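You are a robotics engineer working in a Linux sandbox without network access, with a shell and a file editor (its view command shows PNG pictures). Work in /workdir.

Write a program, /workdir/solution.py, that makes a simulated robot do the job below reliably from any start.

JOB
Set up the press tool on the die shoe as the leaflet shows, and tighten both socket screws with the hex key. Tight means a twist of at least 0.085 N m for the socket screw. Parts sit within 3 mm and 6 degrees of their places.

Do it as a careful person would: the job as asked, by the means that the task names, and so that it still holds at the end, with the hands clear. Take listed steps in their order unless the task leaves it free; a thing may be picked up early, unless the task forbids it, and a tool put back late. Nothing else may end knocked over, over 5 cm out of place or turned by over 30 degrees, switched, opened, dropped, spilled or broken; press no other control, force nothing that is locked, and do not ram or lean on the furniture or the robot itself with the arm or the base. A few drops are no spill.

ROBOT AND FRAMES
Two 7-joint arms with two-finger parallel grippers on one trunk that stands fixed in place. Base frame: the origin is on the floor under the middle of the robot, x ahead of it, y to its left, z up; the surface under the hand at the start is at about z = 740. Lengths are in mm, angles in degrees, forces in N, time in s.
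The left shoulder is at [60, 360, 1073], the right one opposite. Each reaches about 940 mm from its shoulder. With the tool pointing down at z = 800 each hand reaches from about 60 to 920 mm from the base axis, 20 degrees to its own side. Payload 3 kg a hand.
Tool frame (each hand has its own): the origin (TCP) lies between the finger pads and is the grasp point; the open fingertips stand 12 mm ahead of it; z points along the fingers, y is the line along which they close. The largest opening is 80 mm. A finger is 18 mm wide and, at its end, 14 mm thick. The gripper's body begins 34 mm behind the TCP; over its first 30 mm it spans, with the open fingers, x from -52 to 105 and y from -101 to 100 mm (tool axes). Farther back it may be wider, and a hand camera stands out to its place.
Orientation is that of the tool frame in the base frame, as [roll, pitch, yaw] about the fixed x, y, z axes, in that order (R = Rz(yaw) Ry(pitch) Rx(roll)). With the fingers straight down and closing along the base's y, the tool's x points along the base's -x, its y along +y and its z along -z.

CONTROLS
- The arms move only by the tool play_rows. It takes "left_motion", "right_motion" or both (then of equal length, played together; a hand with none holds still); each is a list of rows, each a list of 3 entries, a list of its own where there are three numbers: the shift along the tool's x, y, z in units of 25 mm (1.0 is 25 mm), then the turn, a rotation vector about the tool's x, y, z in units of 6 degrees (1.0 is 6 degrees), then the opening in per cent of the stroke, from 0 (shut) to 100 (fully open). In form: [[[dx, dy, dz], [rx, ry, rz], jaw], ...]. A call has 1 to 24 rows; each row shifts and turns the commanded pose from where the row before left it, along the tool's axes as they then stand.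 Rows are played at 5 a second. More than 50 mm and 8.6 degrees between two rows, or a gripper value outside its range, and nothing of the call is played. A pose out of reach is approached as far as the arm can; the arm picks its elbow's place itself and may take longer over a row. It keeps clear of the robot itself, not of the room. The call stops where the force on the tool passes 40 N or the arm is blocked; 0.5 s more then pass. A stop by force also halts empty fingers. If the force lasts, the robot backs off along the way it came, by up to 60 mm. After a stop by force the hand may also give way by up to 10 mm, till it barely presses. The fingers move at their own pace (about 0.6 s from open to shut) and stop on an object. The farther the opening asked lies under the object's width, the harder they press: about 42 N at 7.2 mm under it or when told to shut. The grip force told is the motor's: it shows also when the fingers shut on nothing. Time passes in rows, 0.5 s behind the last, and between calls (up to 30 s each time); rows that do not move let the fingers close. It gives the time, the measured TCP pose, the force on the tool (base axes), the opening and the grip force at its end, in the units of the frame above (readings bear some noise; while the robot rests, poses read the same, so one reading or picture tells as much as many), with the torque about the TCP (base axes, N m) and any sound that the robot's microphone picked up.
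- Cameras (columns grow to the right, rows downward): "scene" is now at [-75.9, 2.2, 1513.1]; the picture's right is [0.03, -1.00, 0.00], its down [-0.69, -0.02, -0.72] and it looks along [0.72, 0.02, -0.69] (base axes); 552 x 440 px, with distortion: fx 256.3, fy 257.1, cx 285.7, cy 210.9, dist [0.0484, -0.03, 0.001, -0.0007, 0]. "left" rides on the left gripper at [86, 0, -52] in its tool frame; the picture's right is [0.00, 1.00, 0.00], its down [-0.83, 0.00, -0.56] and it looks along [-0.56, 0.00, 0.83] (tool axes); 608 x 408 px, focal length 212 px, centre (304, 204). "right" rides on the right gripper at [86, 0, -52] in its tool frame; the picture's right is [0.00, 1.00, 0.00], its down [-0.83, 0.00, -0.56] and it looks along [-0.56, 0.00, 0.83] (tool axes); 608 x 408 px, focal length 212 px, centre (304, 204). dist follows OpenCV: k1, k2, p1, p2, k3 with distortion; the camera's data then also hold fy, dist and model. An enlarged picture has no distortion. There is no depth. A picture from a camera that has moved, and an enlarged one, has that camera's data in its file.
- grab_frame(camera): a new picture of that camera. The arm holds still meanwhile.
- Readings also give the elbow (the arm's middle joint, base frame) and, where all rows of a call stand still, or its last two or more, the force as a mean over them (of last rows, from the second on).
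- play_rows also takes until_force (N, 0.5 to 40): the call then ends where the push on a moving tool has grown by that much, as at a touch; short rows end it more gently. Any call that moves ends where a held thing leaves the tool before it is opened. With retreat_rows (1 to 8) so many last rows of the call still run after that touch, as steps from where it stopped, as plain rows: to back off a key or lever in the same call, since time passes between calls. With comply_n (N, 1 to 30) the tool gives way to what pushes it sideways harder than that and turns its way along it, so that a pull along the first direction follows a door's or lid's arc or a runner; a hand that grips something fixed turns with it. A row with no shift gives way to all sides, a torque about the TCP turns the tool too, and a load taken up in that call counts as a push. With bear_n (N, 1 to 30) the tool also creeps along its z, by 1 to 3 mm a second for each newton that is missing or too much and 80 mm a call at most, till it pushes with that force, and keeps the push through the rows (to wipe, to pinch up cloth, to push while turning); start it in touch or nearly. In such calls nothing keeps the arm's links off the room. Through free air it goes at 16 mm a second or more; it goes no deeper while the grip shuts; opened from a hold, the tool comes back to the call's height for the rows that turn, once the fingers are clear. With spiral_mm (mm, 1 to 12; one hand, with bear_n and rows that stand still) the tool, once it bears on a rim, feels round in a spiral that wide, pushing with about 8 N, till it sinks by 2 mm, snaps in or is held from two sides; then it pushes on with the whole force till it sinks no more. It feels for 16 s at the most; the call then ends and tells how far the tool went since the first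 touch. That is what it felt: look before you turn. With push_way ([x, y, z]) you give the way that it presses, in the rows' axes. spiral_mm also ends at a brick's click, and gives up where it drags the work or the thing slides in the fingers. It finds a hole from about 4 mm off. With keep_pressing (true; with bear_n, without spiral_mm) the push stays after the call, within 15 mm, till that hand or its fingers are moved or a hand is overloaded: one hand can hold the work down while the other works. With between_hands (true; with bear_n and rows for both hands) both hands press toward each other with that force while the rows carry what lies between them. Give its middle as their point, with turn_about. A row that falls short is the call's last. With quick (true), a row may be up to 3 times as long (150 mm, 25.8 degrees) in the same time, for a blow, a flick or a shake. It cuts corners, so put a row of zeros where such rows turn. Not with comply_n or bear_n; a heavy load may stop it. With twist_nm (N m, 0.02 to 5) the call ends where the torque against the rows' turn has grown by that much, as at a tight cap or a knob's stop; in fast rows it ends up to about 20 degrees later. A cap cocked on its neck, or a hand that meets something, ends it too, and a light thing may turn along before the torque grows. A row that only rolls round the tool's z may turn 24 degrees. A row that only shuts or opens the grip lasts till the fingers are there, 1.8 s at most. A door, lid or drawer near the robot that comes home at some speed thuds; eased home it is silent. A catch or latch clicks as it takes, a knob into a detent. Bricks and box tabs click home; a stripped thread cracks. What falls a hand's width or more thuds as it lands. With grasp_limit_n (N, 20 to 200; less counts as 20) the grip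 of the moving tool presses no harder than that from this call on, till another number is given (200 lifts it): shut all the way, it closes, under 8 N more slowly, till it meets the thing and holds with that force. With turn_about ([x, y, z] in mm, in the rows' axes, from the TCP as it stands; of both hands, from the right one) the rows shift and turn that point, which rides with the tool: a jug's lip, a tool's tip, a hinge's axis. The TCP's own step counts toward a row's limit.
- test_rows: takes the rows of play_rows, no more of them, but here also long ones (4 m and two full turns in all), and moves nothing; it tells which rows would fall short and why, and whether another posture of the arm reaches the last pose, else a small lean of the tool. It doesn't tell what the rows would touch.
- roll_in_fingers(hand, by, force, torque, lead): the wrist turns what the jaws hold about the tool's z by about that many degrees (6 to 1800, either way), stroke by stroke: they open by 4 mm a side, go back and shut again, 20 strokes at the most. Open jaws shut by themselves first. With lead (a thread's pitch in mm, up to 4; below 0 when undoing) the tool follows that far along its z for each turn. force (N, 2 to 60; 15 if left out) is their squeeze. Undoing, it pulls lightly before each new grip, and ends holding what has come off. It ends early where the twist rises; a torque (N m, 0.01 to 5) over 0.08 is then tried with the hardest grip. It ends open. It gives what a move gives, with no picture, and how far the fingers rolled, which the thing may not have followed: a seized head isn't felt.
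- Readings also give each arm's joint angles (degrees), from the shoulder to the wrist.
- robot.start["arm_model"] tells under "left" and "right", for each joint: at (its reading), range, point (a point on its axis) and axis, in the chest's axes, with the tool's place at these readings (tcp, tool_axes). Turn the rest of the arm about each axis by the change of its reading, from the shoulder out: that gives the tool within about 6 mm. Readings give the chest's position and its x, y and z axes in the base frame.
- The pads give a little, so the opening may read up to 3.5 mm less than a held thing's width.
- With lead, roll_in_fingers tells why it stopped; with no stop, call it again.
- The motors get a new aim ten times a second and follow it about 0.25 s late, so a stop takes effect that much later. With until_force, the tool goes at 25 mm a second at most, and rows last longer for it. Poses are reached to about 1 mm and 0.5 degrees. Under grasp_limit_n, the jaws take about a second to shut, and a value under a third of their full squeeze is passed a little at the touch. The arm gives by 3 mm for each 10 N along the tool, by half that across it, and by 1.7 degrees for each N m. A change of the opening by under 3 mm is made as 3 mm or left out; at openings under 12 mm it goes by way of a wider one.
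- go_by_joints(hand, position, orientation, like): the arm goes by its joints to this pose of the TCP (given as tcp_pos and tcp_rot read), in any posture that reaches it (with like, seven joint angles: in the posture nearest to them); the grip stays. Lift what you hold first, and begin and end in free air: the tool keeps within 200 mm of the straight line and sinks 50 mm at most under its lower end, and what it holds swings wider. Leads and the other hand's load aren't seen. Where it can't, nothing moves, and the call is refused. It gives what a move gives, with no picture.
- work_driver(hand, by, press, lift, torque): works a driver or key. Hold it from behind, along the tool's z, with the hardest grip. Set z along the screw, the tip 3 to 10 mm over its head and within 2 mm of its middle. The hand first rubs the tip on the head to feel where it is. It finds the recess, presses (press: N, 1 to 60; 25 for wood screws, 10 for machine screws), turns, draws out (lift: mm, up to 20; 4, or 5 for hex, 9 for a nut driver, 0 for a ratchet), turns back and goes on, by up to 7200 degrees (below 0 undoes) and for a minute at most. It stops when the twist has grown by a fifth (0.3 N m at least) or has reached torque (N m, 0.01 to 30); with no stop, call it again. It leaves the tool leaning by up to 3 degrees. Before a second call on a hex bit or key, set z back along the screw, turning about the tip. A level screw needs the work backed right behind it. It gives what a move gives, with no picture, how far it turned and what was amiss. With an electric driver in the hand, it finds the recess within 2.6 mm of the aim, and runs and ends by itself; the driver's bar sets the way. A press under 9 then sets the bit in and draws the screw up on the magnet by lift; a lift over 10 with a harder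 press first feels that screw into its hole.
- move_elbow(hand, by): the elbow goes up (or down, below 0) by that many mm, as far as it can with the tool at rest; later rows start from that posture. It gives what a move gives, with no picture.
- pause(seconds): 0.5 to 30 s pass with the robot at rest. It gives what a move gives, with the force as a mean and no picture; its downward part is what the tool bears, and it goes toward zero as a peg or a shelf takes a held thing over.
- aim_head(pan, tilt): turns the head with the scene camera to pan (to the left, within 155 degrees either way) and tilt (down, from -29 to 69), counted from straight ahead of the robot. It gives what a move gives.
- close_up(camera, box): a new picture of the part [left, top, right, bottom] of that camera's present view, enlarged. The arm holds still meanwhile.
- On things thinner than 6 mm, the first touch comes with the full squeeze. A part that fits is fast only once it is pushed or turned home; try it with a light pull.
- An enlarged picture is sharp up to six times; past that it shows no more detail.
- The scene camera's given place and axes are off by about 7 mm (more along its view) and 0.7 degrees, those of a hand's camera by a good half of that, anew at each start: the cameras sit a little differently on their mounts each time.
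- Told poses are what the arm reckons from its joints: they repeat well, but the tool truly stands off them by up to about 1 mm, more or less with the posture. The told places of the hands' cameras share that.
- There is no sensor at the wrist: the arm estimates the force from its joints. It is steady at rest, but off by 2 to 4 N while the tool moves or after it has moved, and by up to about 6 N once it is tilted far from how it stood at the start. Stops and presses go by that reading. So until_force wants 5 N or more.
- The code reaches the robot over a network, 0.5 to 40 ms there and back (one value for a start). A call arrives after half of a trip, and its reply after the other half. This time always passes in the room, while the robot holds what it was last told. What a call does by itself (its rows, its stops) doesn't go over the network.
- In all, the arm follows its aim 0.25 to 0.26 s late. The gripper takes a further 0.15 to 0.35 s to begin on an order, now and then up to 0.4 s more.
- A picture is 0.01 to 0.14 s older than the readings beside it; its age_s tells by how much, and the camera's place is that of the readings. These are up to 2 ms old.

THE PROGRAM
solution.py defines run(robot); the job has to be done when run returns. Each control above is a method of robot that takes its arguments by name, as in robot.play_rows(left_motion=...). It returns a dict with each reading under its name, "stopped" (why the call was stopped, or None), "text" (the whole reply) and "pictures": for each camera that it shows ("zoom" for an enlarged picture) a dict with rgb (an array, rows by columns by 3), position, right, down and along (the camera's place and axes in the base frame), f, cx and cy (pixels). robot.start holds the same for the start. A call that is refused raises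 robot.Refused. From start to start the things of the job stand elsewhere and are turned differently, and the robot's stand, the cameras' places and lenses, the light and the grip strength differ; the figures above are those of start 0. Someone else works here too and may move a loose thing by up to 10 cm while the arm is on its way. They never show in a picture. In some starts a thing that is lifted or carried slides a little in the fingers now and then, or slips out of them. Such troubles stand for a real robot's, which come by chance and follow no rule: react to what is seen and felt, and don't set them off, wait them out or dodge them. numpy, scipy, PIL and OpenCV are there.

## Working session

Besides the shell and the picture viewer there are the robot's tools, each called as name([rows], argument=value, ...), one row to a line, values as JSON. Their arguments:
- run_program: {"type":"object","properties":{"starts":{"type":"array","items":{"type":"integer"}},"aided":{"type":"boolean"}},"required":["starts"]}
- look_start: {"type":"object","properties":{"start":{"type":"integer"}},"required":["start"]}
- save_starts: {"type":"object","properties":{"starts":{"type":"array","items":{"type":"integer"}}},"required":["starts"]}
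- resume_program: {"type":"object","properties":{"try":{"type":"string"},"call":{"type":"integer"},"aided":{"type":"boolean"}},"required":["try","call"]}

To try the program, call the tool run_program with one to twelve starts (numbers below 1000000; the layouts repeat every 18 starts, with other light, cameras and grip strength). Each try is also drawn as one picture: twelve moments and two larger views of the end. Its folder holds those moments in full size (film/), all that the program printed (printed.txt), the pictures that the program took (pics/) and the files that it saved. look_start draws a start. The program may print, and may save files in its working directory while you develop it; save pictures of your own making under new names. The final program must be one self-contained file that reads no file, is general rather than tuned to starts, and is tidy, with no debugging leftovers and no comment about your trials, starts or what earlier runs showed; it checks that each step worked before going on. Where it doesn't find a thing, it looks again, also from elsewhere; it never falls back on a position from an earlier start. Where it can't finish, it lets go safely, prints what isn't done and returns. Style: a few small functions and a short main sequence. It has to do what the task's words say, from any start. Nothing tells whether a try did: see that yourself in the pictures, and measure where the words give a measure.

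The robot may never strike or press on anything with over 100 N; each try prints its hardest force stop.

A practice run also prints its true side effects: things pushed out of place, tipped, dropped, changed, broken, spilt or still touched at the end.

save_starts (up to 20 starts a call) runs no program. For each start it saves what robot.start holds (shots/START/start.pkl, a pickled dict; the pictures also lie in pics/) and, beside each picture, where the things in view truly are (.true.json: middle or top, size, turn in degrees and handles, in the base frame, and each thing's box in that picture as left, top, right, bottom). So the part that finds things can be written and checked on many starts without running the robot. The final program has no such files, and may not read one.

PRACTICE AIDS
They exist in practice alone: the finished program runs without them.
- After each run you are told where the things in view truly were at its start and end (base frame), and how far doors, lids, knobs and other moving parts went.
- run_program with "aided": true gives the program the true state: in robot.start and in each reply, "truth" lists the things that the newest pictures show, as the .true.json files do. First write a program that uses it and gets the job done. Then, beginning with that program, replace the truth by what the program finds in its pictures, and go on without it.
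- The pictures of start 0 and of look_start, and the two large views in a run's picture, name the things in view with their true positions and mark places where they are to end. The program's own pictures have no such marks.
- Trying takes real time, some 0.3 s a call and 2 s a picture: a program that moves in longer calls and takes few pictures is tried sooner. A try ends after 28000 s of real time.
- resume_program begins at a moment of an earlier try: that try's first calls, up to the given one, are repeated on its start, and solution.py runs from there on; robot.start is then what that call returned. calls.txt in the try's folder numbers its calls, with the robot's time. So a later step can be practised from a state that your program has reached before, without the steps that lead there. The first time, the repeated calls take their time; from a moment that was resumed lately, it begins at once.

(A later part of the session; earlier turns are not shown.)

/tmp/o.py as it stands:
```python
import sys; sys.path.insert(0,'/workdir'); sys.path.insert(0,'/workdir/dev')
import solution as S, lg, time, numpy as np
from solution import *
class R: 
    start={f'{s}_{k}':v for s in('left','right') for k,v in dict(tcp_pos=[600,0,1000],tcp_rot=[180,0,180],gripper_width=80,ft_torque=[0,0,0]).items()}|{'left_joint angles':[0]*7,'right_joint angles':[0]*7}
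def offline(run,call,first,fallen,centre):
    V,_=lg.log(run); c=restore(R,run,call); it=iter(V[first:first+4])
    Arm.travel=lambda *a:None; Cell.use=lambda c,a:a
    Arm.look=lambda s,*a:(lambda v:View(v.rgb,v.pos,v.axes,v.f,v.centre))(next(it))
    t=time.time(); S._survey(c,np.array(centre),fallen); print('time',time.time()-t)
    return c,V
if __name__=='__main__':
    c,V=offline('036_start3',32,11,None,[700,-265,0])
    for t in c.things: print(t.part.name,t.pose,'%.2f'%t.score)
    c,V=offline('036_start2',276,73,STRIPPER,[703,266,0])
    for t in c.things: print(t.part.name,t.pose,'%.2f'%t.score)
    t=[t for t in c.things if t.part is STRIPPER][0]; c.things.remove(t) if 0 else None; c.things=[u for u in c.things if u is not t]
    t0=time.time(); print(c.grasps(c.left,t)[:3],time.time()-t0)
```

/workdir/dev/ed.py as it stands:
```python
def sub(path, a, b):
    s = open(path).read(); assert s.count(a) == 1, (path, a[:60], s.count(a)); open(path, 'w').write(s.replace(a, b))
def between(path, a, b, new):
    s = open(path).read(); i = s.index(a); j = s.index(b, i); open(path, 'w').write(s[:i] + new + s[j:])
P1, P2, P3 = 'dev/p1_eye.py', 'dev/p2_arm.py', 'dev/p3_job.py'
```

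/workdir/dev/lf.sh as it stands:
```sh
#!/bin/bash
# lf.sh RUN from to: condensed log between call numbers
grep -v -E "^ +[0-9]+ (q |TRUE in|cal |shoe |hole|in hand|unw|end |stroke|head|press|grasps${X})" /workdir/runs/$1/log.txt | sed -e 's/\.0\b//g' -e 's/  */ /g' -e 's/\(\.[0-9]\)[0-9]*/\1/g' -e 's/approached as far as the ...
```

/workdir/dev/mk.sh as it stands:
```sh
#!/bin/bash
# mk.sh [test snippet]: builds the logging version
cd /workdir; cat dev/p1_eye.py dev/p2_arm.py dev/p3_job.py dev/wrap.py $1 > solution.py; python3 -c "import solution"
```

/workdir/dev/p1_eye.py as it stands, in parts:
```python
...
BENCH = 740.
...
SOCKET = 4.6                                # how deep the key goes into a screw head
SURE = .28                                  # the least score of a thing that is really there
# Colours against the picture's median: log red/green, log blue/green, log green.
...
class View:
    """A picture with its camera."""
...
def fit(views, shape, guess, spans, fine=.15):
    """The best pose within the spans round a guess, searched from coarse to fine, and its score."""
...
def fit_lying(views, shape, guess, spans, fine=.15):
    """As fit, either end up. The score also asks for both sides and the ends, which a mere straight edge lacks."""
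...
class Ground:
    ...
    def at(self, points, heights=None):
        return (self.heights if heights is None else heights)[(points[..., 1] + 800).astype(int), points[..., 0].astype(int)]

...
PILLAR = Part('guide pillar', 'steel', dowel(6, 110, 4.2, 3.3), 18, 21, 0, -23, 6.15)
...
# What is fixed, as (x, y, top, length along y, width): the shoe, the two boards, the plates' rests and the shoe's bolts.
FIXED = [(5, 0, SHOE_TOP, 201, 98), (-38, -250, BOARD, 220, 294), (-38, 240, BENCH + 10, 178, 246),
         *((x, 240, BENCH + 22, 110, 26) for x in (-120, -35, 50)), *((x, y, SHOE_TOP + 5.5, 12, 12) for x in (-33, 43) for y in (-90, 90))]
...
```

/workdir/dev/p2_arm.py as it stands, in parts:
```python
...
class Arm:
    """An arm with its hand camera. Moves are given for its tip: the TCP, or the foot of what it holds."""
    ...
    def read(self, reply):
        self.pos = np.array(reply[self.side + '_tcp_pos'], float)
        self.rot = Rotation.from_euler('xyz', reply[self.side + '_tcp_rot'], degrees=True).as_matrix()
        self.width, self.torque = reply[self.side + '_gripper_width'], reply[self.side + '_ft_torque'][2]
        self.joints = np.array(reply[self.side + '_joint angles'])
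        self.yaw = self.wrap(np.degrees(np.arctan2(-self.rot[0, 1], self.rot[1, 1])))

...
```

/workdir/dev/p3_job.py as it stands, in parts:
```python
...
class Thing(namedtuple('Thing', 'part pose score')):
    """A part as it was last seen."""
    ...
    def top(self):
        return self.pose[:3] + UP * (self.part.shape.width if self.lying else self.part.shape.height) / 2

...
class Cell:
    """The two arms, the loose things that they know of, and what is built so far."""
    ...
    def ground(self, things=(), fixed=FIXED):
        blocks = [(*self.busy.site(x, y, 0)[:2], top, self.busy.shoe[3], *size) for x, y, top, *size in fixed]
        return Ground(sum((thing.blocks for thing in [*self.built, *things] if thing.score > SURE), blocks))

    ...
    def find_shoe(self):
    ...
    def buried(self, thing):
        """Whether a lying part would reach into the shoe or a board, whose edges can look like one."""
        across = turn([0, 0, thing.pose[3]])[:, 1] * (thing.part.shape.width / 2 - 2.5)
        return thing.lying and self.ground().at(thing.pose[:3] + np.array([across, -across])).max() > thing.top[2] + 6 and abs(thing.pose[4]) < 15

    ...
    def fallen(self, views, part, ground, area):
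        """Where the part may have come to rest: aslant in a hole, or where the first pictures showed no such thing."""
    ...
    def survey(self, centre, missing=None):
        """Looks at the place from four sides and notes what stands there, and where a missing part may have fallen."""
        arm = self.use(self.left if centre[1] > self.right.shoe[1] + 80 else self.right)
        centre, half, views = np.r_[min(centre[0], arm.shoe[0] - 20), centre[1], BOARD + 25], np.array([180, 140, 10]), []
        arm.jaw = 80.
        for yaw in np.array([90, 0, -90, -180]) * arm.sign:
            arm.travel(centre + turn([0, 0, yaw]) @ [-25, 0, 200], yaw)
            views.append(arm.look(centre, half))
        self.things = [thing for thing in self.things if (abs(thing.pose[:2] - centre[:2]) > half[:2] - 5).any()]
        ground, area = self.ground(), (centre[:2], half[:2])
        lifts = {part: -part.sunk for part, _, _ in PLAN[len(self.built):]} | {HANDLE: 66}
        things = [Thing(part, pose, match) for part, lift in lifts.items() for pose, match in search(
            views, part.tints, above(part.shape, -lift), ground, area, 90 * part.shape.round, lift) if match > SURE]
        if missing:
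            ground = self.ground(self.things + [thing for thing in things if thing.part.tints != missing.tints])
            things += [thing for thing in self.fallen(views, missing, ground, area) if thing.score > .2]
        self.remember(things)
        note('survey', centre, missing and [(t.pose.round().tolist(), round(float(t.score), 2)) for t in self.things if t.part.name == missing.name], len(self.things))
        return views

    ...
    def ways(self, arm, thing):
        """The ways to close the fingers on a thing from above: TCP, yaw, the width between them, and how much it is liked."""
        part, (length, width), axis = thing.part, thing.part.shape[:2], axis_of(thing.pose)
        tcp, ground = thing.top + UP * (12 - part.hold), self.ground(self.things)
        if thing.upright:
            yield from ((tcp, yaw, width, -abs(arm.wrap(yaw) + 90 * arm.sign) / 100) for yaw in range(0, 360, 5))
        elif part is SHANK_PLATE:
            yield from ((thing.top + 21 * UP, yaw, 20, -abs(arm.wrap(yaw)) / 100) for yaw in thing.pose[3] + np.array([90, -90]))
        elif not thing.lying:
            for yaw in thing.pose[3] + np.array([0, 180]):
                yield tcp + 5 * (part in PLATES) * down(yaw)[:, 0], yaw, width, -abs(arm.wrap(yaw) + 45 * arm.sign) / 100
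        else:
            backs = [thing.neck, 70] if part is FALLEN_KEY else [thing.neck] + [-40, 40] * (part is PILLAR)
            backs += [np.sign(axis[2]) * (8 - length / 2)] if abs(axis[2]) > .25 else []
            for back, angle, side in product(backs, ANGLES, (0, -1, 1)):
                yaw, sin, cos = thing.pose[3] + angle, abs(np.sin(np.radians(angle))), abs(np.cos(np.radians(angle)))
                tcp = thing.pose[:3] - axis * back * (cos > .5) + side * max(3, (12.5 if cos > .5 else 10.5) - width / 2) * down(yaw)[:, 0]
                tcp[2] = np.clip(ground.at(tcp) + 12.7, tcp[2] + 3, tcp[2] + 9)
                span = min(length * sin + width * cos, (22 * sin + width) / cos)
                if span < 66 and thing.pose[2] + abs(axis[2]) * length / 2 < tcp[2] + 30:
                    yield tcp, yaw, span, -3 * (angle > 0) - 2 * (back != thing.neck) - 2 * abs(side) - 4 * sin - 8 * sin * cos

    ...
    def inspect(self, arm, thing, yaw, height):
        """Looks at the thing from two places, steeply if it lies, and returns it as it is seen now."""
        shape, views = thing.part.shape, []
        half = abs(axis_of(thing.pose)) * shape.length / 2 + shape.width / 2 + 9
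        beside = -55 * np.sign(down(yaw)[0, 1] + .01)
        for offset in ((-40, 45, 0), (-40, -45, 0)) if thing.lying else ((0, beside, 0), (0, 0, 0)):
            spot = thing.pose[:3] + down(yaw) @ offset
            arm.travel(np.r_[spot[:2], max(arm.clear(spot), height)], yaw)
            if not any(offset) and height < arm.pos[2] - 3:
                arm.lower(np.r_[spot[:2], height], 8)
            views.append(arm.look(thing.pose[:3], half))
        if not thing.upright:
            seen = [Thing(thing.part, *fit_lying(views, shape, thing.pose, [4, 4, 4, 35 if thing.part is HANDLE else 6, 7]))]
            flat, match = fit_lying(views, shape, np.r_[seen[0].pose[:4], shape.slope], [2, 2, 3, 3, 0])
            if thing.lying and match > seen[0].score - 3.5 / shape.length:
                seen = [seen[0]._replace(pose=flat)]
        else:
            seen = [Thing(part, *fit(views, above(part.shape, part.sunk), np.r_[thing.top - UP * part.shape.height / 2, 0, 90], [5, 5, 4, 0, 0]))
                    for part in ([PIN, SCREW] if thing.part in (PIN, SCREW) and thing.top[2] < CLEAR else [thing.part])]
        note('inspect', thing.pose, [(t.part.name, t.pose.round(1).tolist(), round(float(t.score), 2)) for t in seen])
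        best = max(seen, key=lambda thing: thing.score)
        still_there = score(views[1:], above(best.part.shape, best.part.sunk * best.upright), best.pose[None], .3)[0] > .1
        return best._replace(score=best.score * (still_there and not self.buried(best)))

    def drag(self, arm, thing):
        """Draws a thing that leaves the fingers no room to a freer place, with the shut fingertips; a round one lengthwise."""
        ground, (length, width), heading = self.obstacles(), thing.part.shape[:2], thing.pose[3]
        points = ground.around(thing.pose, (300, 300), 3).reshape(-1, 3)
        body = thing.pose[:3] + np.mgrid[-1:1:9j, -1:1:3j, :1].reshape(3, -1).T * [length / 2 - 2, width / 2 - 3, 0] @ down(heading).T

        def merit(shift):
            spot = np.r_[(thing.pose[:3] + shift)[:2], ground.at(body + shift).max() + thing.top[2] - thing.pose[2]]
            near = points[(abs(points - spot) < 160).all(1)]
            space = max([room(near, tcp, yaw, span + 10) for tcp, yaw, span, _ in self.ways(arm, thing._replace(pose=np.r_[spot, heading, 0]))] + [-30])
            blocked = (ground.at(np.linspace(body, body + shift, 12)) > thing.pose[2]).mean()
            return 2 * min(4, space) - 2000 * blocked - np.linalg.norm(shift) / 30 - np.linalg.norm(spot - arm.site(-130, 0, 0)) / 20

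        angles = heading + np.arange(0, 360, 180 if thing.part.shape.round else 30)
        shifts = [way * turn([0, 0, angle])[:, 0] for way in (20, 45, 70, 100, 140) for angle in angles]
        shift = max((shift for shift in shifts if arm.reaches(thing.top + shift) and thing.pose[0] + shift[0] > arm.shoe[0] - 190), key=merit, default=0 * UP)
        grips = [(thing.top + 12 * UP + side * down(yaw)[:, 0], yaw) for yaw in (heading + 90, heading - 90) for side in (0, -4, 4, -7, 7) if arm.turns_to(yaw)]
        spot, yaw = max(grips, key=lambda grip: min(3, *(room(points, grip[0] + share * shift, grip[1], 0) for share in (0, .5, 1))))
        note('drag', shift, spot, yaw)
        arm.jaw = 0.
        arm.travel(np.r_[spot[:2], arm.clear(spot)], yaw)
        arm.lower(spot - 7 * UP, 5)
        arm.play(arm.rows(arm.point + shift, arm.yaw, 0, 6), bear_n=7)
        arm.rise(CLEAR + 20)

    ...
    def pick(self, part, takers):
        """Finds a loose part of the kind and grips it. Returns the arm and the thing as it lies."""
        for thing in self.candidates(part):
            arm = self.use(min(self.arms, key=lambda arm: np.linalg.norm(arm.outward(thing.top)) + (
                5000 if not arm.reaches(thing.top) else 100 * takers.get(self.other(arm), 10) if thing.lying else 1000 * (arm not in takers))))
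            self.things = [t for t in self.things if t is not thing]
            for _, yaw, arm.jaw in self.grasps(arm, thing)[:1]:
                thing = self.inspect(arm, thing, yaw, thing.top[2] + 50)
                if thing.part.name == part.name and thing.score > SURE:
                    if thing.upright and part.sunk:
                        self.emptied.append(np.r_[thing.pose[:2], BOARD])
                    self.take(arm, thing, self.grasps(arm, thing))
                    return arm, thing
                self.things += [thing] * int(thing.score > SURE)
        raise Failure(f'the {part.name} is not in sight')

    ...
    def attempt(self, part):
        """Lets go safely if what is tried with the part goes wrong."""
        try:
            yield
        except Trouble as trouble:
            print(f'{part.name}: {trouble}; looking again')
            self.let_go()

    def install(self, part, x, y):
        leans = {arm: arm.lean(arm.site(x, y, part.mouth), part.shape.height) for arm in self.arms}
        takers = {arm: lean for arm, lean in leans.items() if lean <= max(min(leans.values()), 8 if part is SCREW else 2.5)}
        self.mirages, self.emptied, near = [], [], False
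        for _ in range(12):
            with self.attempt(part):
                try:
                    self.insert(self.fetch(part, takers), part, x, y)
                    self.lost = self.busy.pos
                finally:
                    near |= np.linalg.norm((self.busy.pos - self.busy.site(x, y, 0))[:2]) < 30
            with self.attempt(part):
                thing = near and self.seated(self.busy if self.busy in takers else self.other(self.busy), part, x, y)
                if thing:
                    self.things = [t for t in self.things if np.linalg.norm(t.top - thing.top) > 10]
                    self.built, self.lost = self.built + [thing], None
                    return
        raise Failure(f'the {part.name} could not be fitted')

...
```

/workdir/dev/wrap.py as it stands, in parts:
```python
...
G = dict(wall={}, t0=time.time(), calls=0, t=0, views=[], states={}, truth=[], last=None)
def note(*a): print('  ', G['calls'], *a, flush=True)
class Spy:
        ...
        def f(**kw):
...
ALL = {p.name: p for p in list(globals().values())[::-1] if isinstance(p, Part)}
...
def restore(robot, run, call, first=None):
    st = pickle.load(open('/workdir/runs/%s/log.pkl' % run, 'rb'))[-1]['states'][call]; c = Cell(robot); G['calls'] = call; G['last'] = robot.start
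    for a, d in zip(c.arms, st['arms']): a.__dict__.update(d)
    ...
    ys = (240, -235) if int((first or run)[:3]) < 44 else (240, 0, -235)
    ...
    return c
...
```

```bash
cd /workdir; cat > /tmp/edit4.py <<'EOF'
exec(open('dev/ed.py').read())
sub(P1, "(-38, 240, BENCH + 10, 178, 246)", "(-38, 240, BENCH + 12, 178, 246)")
between(P3, "            flat, match = fit_lying(views, shape, np.r_[seen[0].pose[:4]", "        else:\n            seen = [Thing(part, *fit(", '''            if thing.lying:
                rest = np.r_[thing.pose[:2], self.ground().at(thing.pose) + shape.width / 2 - shape.slope / 5, seen[0].pose[3], shape.slope]
                flat = Thing(thing.part, *fit_lying(views, shape, rest, [7, 7, 0, 90 if shape.length < 31 else 6, 0]))
                note('flat', flat.pose, flat.score, seen[0].pose, seen[0].score)
                seen = [flat] if flat.score > seen[0].score - .08 else seen
''')
EOF
python3 /tmp/edit4.py; dev/mk.sh dev/t0.py
cat > /tmp/i.py <<'EOF'
exec(open('/tmp/g.py').read().split("if __name__")[0])
import pickle
def cases(run):
    V,ex=lg.log(run); L=open(f'/workdir/runs/{run}/log.txt').read()
    for m in re.finditer(r" (\d+) inspect \[([^\]]*)\] \[\('([a-z ]+)', \[([^\]]*)\], ([\d.]+)\)\]",L):
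        call=int(m[1]); g=np.array(m[2].split(),float); part=ALL[m[3]]
        if g[4]==90 or not part.shape.round: continue
        vs=[v for v in V if int(v.tag.split()[0])<=call][-2:]
        T=[t for v in V if call-12<=int(v.tag.split()[0])<=call for t in v.truth if t['name']==part.name and t['tilt']>12]
        t=min(T,key=lambda t:np.linalg.norm(t['centre']-g[:3]),default=None)
        if t and np.linalg.norm(t['centre']-g[:3])>25: t=None
        c=restore(R,run,max(k for k in ex['states'] if k<=call))
        yield call,part,g,vs,t,c,np.array(m[4].split(','),float),float(m[5])
if __name__=='__main__':
  for run in sys.argv[1:]:
    for call,part,g,vs,t,c,old,olds in cases(run):
        it=iter(vs); Arm.look=lambda s,*a:(lambda v:View(v.rgb,v.pos,v.axes,v.f,v.centre))(next(it))
        N=[]; S.note=lambda *a:N.append(a); t0=time.time()
        r=c.inspect(c.right,Thing(part,g,1.),0,900); f=N[0]
        e=lambda p:(p[:3]-t['centre']).round().astype(int).tolist()
        if t: print(run[:3],call,part.name[:9],'T%d'%t['tilt'],'free',e(f[3]),'%.2f'%f[4],'flat',e(f[1]),'%.2f'%f[2],'dyaw %.0f'%((f[1][3]-f[3][3]+90)%180-90),'-> %.2f'%r.score,'%.0fs'%(time.time()-t0))
        else: print(run[:3],call,part.name[:9],'MIRAGE %.2f %.2f -> %.2f'%(f[4],f[2],r.score))
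EOF
(python3 /tmp/i.py 046_start22 044_start4 043_start10 > /tmp/i1.txt & python3 /tmp/i.py 046_start19 044_start17 043_start17 > /tmp/i2.txt; wait); cat /tmp/i1.txt /tmp/i2.txt | grep -v MIRAGE | sed 's/, /,/g'; cat /tmp/i1.txt /tmp/i2.txt | grep MIRAGE | awk '{printf "%s:%s ", $3 $4, $NF}' | sed 's/MIRAGE//g'
```

```text
046 89 small die T90 free [-1,-2,0] 0.27 flat [-1,-2,0] 0.26 dyaw 0 -> 0.00 0s
046 118 small die T90 free [0,0,0] 0.35 flat [0,0,0] 0.35 dyaw 0 -> 0.35 0s
046 234 large die T90 free [-7,0,9] 0.25 flat [-1,-1,0] 0.31 dyaw 90 -> 0.31 0s
046 288 large die T90 free [-7,1,10] 0.27 flat [0,-1,0] 0.30 dyaw -89 -> 0.30 0s
046 325 large die T90 free [-7,1,7] 0.39 flat [0,0,0] 0.51 dyaw -90 -> 0.51 0s
046 351 large die T90 free [0,2,-2] 0.30 flat [4,2,0] 0.20 dyaw 90 -> 0.30 0s
046 435 gauge pin T90 free [0,-1,-4] 0.39 flat [-1,0,0] 0.58 dyaw -4 -> 0.58 0s
046 458 gauge pin T90 free [-1,-1,0] 0.53 flat [0,-1,0] 0.55 dyaw -0 -> 0.55 0s
046 531 gauge pin T90 free [-1,-1,-4] 0.53 flat [0,0,0] 0.55 dyaw 2 -> 0.55 0s
046 557 gauge pin T90 free [0,1,0] 0.58 flat [0,1,0] 0.58 dyaw 0 -> 0.58 0s
046 689 guide pil T90 free [-1,-10,1] 0.23 flat [0,0,0] 0.52 dyaw -0 -> 0.52 0s
046 702 guide pil T90 free [0,1,0] 0.56 flat [0,1,0] 0.55 dyaw 0 -> 0.55 0s
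046 737 guide pil T90 free [-1,-2,-2] 0.43 flat [-1,-3,0] 0.44 dyaw 2 -> 0.44 0s
046 759 guide pil T90 free [-1,0,2] 0.44 flat [0,0,0] 0.47 dyaw -0 -> 0.47 0s
046 790 guide pil T90 free [1,2,2] 0.37 flat [0,2,0] 0.33 dyaw 0 -> 0.33 0s
046 836 guide pil T90 free [-2,1,-3] 0.42 flat [-1,0,0] 0.54 dyaw 1 -> 0.54 0s
046 873 guide pil T90 free [0,2,2] 0.38 flat [-1,2,0] 0.33 dyaw 0 -> 0.33 0s
046 979 die sprin T90 free [0,-1,-1] 0.32 flat [0,0,0] 0.28 dyaw 1 -> 0.28 0s
046 1003 die sprin T90 free [0,0,-1] 0.35 flat [-1,0,0] 0.36 dyaw -0 -> 0.36 0s
046 1124 small pun T87 free [0,-1,0] 0.43 flat [0,0,0] 0.40 dyaw -0 -> 0.40 0s
046 1156 small pun T87 free [0,0,-1] 0.45 flat [-1,0,0] 0.42 dyaw 0 -> 0.42 0s
046 1236 small pun T87 free [0,0,-2] 0.52 flat [-1,-1,0] 0.43 dyaw 1 -> 0.52 0s
046 1273 small pun T87 free [0,-1,-1] 0.45 flat [0,-1,0] 0.41 dyaw -0 -> 0.41 0s
046 1391 small pun T87 free [-1,0,-1] 0.55 flat [-1,0,0] 0.49 dyaw -0 -> 0.49 0s
046 1428 small pun T87 free [-1,0,-1] 0.54 flat [-1,0,0] 0.49 dyaw -0 -> 0.49 0s
046 1505 large pun T87 free [-1,0,0] 0.45 flat [-1,0,0] 0.44 dyaw 0 -> 0.44 0s
046 1540 large pun T87 free [-1,0,0] 0.45 flat [-1,0,0] 0.46 dyaw 0 -> 0.46 0s
046 1722 socket sc T84 free [0,1,-1] 0.35 flat [-1,1,0] 0.34 dyaw 2 -> 0.34 0s
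046 1746 socket sc T84 free [0,0,-1] 0.32 flat [-1,0,0] 0.28 dyaw 1 -> 0.28 0s
046 1820 socket sc T84 free [-1,-1,0] 0.26 flat [-1,-1,0] 0.25 dyaw 0 -> 0.25 0s
046 1851 socket sc T84 free [-7,0,10] 0.17 flat [0,-1,0] 0.29 dyaw 23 -> 0.29 0s
046 1892 socket sc T84 free [0,-1,-2] 0.30 flat [0,-1,0] 0.27 dyaw 1 -> 0.27 0s
046 1944 socket sc T15 free [4,1,17] 0.06 flat [9,-4,4] 0.09 dyaw 41 -> 0.09 0s
044 86 small die T90 free [0,0,-1] 0.38 flat [-1,0,0] 0.38 dyaw 1 -> 0.38 0s
044 110 small die T90 free [0,0,-1] 0.41 flat [0,0,0] 0.41 dyaw 0 -> 0.41 0s
044 178 small die T90 free [0,0,-1] 0.36 flat [0,0,0] 0.36 dyaw -0 -> 0.36 0s
044 203 small die T90 free [0,0,-1] 0.44 flat [0,0,0] 0.43 dyaw -0 -> 0.43 0s
044 311 gauge pin T90 free [-1,-1,-1] 0.60 flat [-1,-1,0] 0.65 dyaw 1 -> 0.65 0s
044 560 guide pil T90 free [0,-1,0] 0.60 flat [0,0,0] 0.59 dyaw 0 -> 0.59 0s
043 83 small die T77 free [1,0,0] 0.69 flat [1,-1,2] 0.22 dyaw -4 -> 0.69 0s
043 165 small die T90 free [0,-1,0] 0.64 flat [0,-1,0] 0.64 dyaw 0 -> 0.64 0s
043 253 large die T90 free [0,0,0] 0.46 flat [1,0,0] 0.43 dyaw -0 -> 0.43 0s
043 345 gauge pin T90 free [0,0,0] 0.48 flat [0,0,0] 0.59 dyaw -1 -> 0.59 0s
043 365 gauge pin T90 free [0,0,0] 0.64 flat [0,0,0] 0.62 dyaw 0 -> 0.62 0s
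043 387 gauge pin T90 free [0,-1,1] 0.60 flat [0,-1,0] 0.53 dyaw -1 -> 0.53 0s
043 501 guide pil T90 free [0,0,-1] 0.48 flat [0,0,0] 0.55 dyaw 1 -> 0.55 0s
043 592 guide pil T90 free [0,0,0] 0.60 flat [0,0,0] 0.57 dyaw -0 -> 0.57 0s
043 833 guide pil T90 free [0,0,0] 0.66 flat [0,0,0] 0.61 dyaw 0 -> 0.61 1s
046 167 small die T90 free [1,1,2] 0.26 flat [0,0,0] 0.36 dyaw -3 -> 0.36 0s
046 195 small die T90 free [1,-1,-1] 0.47 flat [1,-1,0] 0.47 dyaw -0 -> 0.47 0s
046 242 small die T90 free [0,1,0] 0.40 flat [0,1,0] 0.40 dyaw 0 -> 0.40 0s
046 267 small die T90 free [0,0,0] 0.40 flat [0,0,0] 0.39 dyaw -0 -> 0.39 0s
046 392 gauge pin T90 free [0,1,-3] 0.41 flat [0,0,0] 0.40 dyaw -1 -> 0.40 0s
046 416 gauge pin T90 free [0,0,0] 0.66 flat [0,0,0] 0.66 dyaw -0 -> 0.66 0s
046 495 gauge pin T90 free [-1,1,1] 0.43 flat [0,1,0] 0.39 dyaw 0 -> 0.39 0s
046 522 gauge pin T90 free [0,0,0] 0.56 flat [0,0,0] 0.55 dyaw -0 -> 0.55 0s
046 591 guide pil T90 free [-1,2,2] 0.46 flat [-1,2,0] 0.40 dyaw 1 -> 0.40 1s
046 629 guide pil T90 free [0,2,1] 0.41 flat [0,2,0] 0.38 dyaw 0 -> 0.38 0s
046 662 guide pil T90 free [0,3,3] 0.45 flat [0,2,0] 0.40 dyaw -0 -> 0.40 0s
046 686 guide pil T90 free [0,3,3] 0.42 flat [0,-2,0] 0.45 dyaw 1 -> 0.45 0s
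046 1048 die sprin T90 free [0,0,-2] 0.33 flat [1,0,0] 0.32 dyaw -1 -> 0.32 0s
046 1052 die sprin T90 free [-16,2,-3] 0.21 flat [-10,2,0] 0.17 dyaw -11 -> 0.00 0s
046 1101 die sprin T90 free [1,1,-2] 0.34 flat [0,1,0] 0.29 dyaw 0 -> 0.29 0s
046 1128 die sprin T90 free [1,1,-2] 0.37 flat [1,1,0] 0.29 dyaw -0 -> 0.29 0s
046 1173 die sprin T90 free [0,0,-1] 0.31 flat [0,0,0] 0.26 dyaw 0 -> 0.26 0s
046 1201 die sprin T90 free [1,1,-2] 0.36 flat [2,1,0] 0.40 dyaw 1 -> 0.40 0s
046 1229 die sprin T90 free [1,0,0] 0.43 flat [1,0,0] 0.42 dyaw 0 -> 0.42 0s
046 1346 small pun T87 free [1,0,0] 0.62 flat [0,0,0] 0.57 dyaw 0 -> 0.57 0s
046 1412 small pun T87 free [-1,0,0] 0.43 flat [0,0,0] 0.51 dyaw -2 -> 0.51 0s
046 1441 small pun T87 free [1,0,-1] 0.59 flat [1,0,0] 0.54 dyaw 0 -> 0.54 0s
046 1508 large pun T87 free [0,0,0] 0.58 flat [0,0,0] 0.56 dyaw 0 -> 0.56 0s
046 1534 large pun T87 free [1,0,0] 0.66 flat [1,0,0] 0.64 dyaw -0 -> 0.64 0s
046 1746 socket sc T84 free [1,0,-2] 0.24 flat [1,0,0] 0.23 dyaw -2 -> 0.23 0s
046 1759 socket sc T84 free [1,0,-1] 0.26 flat [1,0,0] 0.26 dyaw -2 -> 0.26 0s
046 1774 socket sc T84 free [0,0,-1] 0.36 flat [0,0,0] 0.31 dyaw 1 -> 0.31 0s
046 1810 socket sc T84 free [0,1,-1] 0.30 flat [1,0,0] 0.27 dyaw -1 -> 0.27 0s
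046 1933 socket sc T84 free [1,0,0] 0.34 flat [1,0,0] 0.33 dyaw 0 -> 0.33 0s
046 1968 socket sc T84 free [1,0,-1] 0.24 flat [1,0,0] 0.23 dyaw -1 -> 0.23 0s
044 109 small die T90 free [3,1,-3] 0.30 flat [0,1,0] 0.54 dyaw -3 -> 0.54 0s
044 363 gauge pin T29 free [-7,-8,-11] 0.10 flat [-5,-10,-10] 0.06 dyaw 7 -> 0.00 0s
044 481 gauge pin T29 free [-6,-1,-10] 0.07 flat [-10,-2,-10] 0.05 dyaw -8 -> 0.00 0s
044 535 guide pil T90 free [0,0,2] 0.43 flat [0,0,0] 0.44 dyaw 0 -> 0.44 0s
044 710 die sprin T90 free [1,2,-4] 0.27 flat [1,1,0] 0.26 dyaw 2 -> 0.26 0s
044 735 die sprin T90 free [0,0,-1] 0.42 flat [0,0,0] 0.34 dyaw 0 -> 0.42 0s
044 762 die sprin T90 free [0,0,-2] 0.35 flat [0,0,0] 0.38 dyaw -2 -> 0.38 0s
044 1157 socket sc T84 free [0,0,-1] 0.38 flat [0,0,0] 0.33 dyaw 0 -> 0.33 0s
044 1185 socket sc T84 free [2,0,-1] 0.28 flat [0,-1,0] 0.27 dyaw -0 -> 0.27 0s
043 188 small die T90 free [0,0,0] 0.59 flat [0,0,0] 0.59 dyaw 0 -> 0.59 0s
043 255 large die T90 free [0,0,0] 0.55 flat [-6,2,0] 0.16 dyaw -86 -> 0.55 0s
043 278 large die T90 free [0,0,0] 0.58 flat [2,4,0] 0.28 dyaw -90 -> 0.58 0s
043 1101 small pun T87 free [1,1,-2] 0.49 flat [1,0,0] 0.35 dyaw 0 -> 0.49 0s
043 1124 small pun T87 free [0,2,0] 0.53 flat [0,2,1] 0.49 dyaw -0 -> 0.49 0s
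043 1194 small pun T87 free [0,0,-1] 0.49 flat [0,0,0] 0.43 dyaw -0 -> 0.43 0s
043 1232 small pun T87 free [0,0,0] 0.67 flat [0,0,1] 0.57 dyaw 0 -> 0.67 0s
043 1399 socket sc T83 free [0,0,0] 0.49 flat [0,0,0] 0.41 dyaw 1 -> 0.41 0s
043 1426 socket sc T84 free [1,0,-1] 0.36 flat [0,0,0] 0.36 dyaw 0 -> 0.36 0s
043 1556 socket sc T84 free [0,0,-1] 0.35 flat [0,0,0] 0.32 dyaw 0 -> 0.32 0s
043 1583 socket sc T84 free [0,0,0] 0.40 flat [0,0,0] 0.37 dyaw -0 -> 0.37 0s
043 1641 socket sc T84 free [1,-1,0] 0.32 flat [1,0,0] 0.35 dyaw 0 -> 0.35 0s
largedie:0.19 largedie:0.14 guidepil:0.00 guidepil:0.00 guidepil:0.22 smallpun:0.00 smallpun:0.00 largepun:0.45 largepun:0.56 socketsc:0.07 socketsc:0.10 socketsc:0.00 socketsc:0.13 socketsc:0.00 socketsc:0.17 gaugepin:0.00 gaugepin:0.17 gaugepin:0.00 gaugepin:0.04 gaugepin:0.07 gaugepin:0.20 gaugepin:0.18 guidepil:0.19 guidepil:0.00 guidepil:0.00 guidepil:0.00 guidepil:0.00 guidepil:0.00 guidepil:0.00 guidepil:0.00 guidepil:0.00 guidepil:0.14 guidepil:0.00 guidepil:0.14 guidepil:0.00 guidepil:0.00 guidepil:0.00 guidepil:0.12 guidepil:0.00 guidepil:0.21 guidepil:0.27 guidepil:0.06 guidepil:0.00 smalldie:0.21 smalldie:0.21 guidepil:0.11 guidepil:0.00 guidepil:0.09 guidepil:0.00 guidepil:0.41 guidepil:0.00 guidepil:0.30 guidepil:0.00 guidepil:0.00 guidepil:0.10 guidepil:0.00 socketsc:0.32 socketsc:0.38 socketsc:0.12 socketsc:0.07 socketsc:0.00 smalldie:0.15 gaugepin:0.00 gaugepin:0.15 gaugepin:0.00 smallpun:0.00 smallpun:0.09 smallpun:0.10 gaugepin:0.00 gaugepin:0.00 gaugepin:0.00 gaugepin:0.00 gaugepin:0.00 gaugepin:0.08 gaugepin:0.09 gaugepin:0.00 gaugepin:0.16 gaugepin:0.01 gaugepin:0.00 gaugepin:0.14 gaugepin:0.18 gaugepin:0.00 gaugepin:0.10 gaugepin:0.00 gaugepin:0.08 gaugepin:0.17 socketsc:0.00 socketsc:0.59 
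```

```bash
cd /workdir; W=120 X="|carry|placed|tap|survey" dev/lf.sh 046_start19 1728 1830 | head -40; echo;  W=120 X="|carry|placed|tap|survey" dev/lf.sh 046_start22 1488 1590 | head -34
```

```text
 1728 SHORT , row 2 (row 2: the arm is stretched; short by 5 mm and 1 degrees)
 1728 DROP gap [ -27.5 -122.5 96.8]
 1730 SHORT , row 1 (row 1: the arm is stretched; short by 5 mm and 4 degrees)
 1731 SHORT , row 1 (row 1: the arm is stretched; short by 4 mm and 3 degrees)
 1732 SHORT , row 1 (row 1: the arm is stretched; short by 5 mm and 3 degrees)
socket screw: HARNESS gap; looking again
 1742 TRUTH {(737, -94, 744, -94, 84)}
 1746 inspect [737.4 -92.9 741.2 155.1 12.6] [('socket screw', [737.9, -94.1, 743.2, 153.2, 5.2], 0.2)]
 1755 TRUTH {(737, -94, 744, -94, 84)}
 1759 inspect [737.4 -91.9 740.7 155.4 11.4] [('socket screw', [737.8, -94.2, 744.4, 153.4, 5.2], 0.2)]
 1768 TRUTH {(737, -94, 744, -94, 84)}
 1774 inspect [738.2 -93.7 741.9 155.0 12.2] [('socket screw', [737.4, -94.1, 743.4, 155.2, 5.2], 0.3)]
 1774 grasp right [747.6 -96.6 752.1] 350.1 23.9
 1777 short 28.4
 1778 grasp right [740.1 -95.3 752.1] 155.1 23.7
 1782 short 28.2
 1783 grasp right [740.1 -95.3 752.1] 155.1 13.7
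 1786 short 28
 1787 grasp right [733.1 -92.1 752.1] 155.1 13.7
 1790 short 33.2
 1791 drag [18.1 -8.4 0. ] [ 734.4 -100.4 760.2] 65.1
socket screw: the fingers meet something beside the socket screw; looking again
 1806 TRUTH {(737, -94, 744, -94, 84)}
 1810 inspect [737.0 -93.0 741.8 155.3 13.4] [('socket screw', [737.8, -94.1, 744.1, 153.1, 5.2], 0.2)]
 1810 grasp right [747.9 -97.0 752.7 ] 348.1 19.9
 1813 short 25.8
 1814 grasp right [733.6 -91.9 752.7 ] 153.1 13.7
 1817 short 32.7
 1818 grasp right [740.4 -95.4 752.7 ] 348.1 29.9
 1821 short 28.8
 1822 grasp right [740.4 -95.4 752.7 ] 348.1 19.9
 1824 short 28.7
 1825 drag [17.8 -9.0 0. ] [ 734.6 -100.3 760.9] 63.1
socket screw: the fingers meet something beside the socket screw; looking again

 1488 DROP gap [ -24.2 -121. 22.8]
large punch: HARNESS gap; looking again
 1499 TRUTH {(603, -199, 748, 151, 87)}
 1505 inspect [ 601.7 -199.4 749.3 2.1 3.0] [('large punch', [602.2, -199.4, 747.9, 2.2, 4.4], 0.4)]
 1505 grasp right [ 602.1 -199.4 752.7 ] -27.8 47.4
 1507 short 34.2
 1508 grasp right [ 602.1 -199.4 752.7 ] -27.8 37.4
 1510 short 33.4
 1511 grasp right [ 605.2 -201.0 752.7 ] -27.8 37.4
 1513 short 28.5
 1514 grasp right [ 602.0 -196.4 752.7 ] 92.1 66
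 1516 short 24.9
 1517 drag [-69.9 -2.6 0. ] [ 602.3 -203.4 768.9] 92.1
large punch: the fingers meet something beside the large punch; looking again
 1532 TRUTH {(603, -199, 748, 151, 87)}
 1540 inspect [ 601.8 -199.6 749.0 2.0 4.6 ] [('large punch', [601.8, -199.1, 748, 2.1, 4.4], 0.4)]
 1540 grasp right [ 604.8 -200.7 752.7 ] -27.9 37.4
 1542 short 28.3
 1543 grasp right [ 601.8 -199.1 752.7 ] 92.0 66
 1545 short 24.8
 1546 grasp right [ 601.6 -196.1 752.7 ] 92.0 66
 1548 short 24.8
 1550 grasp right [ 601.9 -202.1 752.7 ] 92.0 66
 1552 short 24.7
 1553 drag [-69.9 -2.5 0. ] [ 602.0 -206.1 768.9] 92.0
large punch: the fingers meet something beside the large punch; looking again
 1569 TRUTH set()
 1573 inspect [ 534.7 -200.0 748.7 1.8 4.7] [('large punch', [534.1, -200.1, 747.2, 1.4, 4.4], 0.4)]
 1573 grasp right [ 534.1 -200.0 752.7 ] 271.4 66
 1577 short -0.2
 1582 set down [446.0 -78.9 738.5]
```

```bash
cd /workdir; cat > /tmp/edit5.py <<'EOF'
exec(open('dev/ed.py').read())
sub(P3, "                if span < 66 and thing.pose[2]", "                if span < 66 and length * sin * cos < 30 and thing.pose[2]")
sub(P3, "if thing.score > SURE), blocks))", "if thing.score > SURE and not thing.lying), blocks))")
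sub(P3, "if thing.part.name == part.name and thing.score > SURE:", "if thing.part.name == part.name and thing.score > (LIKELY if thing.lying else SURE):")
sub(P3, "self.fallen(views, missing, ground, area) if thing.score > .2]", "self.fallen(views, missing, ground, area) if thing.score > LIKELY]")
sub(P1, "SURE = .28                                  # the least score of a thing that is really there", "SURE, LIKELY = .28, .2                      # the least score of a thing that is really there, and of one worth a try")
sub(P3, "for _ in range(12):\n            with self.attempt(part):", "for _ in range(16):\n            with self.attempt(part):")
sub(P3, "* (thing.part.shape.width / 2 - 2.5)", "* min(3.5, thing.part.shape.width / 2 - 2.5)")
sub(P3, "> thing.top[2] + 6 and abs(thing.pose[4]) < 15", "> thing.top[2] and abs(thing.pose[4]) < 15")
sub(P3, "        angles = heading + np.arange(0, 360, 180 if thing.part.shape.round else 30)\n", "        angles = heading + np.array([0, 180] if thing.part is PILLAR else [0, 25, -25, 180, 155, 205] if thing.lying else range(0, 360, 30))\n")
sub(P3, "                note('flat', flat.pose, flat.score, seen[0].pose, seen[0].score)\n", "")
EOF
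python3 /tmp/edit5.py; cat > dev/t21.py <<'EOF'
def job(robot):
    c = Cell(robot); c.find_shoe()
    T = {(t['name'], *t['centre'][:2]) for v in G['views'] if 'survey' in v['tag'] for t in v['truth']}
    out = []
    for t in c.things:
        d = min([np.hypot(x - t.pose[0], y - t.pose[1]) for n, x, y in T if t.part.name in n or {n, t.part.name} <= {'gauge pin', 'socket screw'}], default=99)
        out.append((round(float(t.score), 2), t.part.name, d))
    print('n', len(out), 'low', [o[:2] for o in sorted(out)[:3]], 'false', [o[:2] for o in out if o[2] > 4], 'median', np.median(cv2.imdecode(G['views'][-1]['rgb'], 1), (0, 1)))
EOF
dev/mk.sh dev/t21.py
```

```text
(no output)
```

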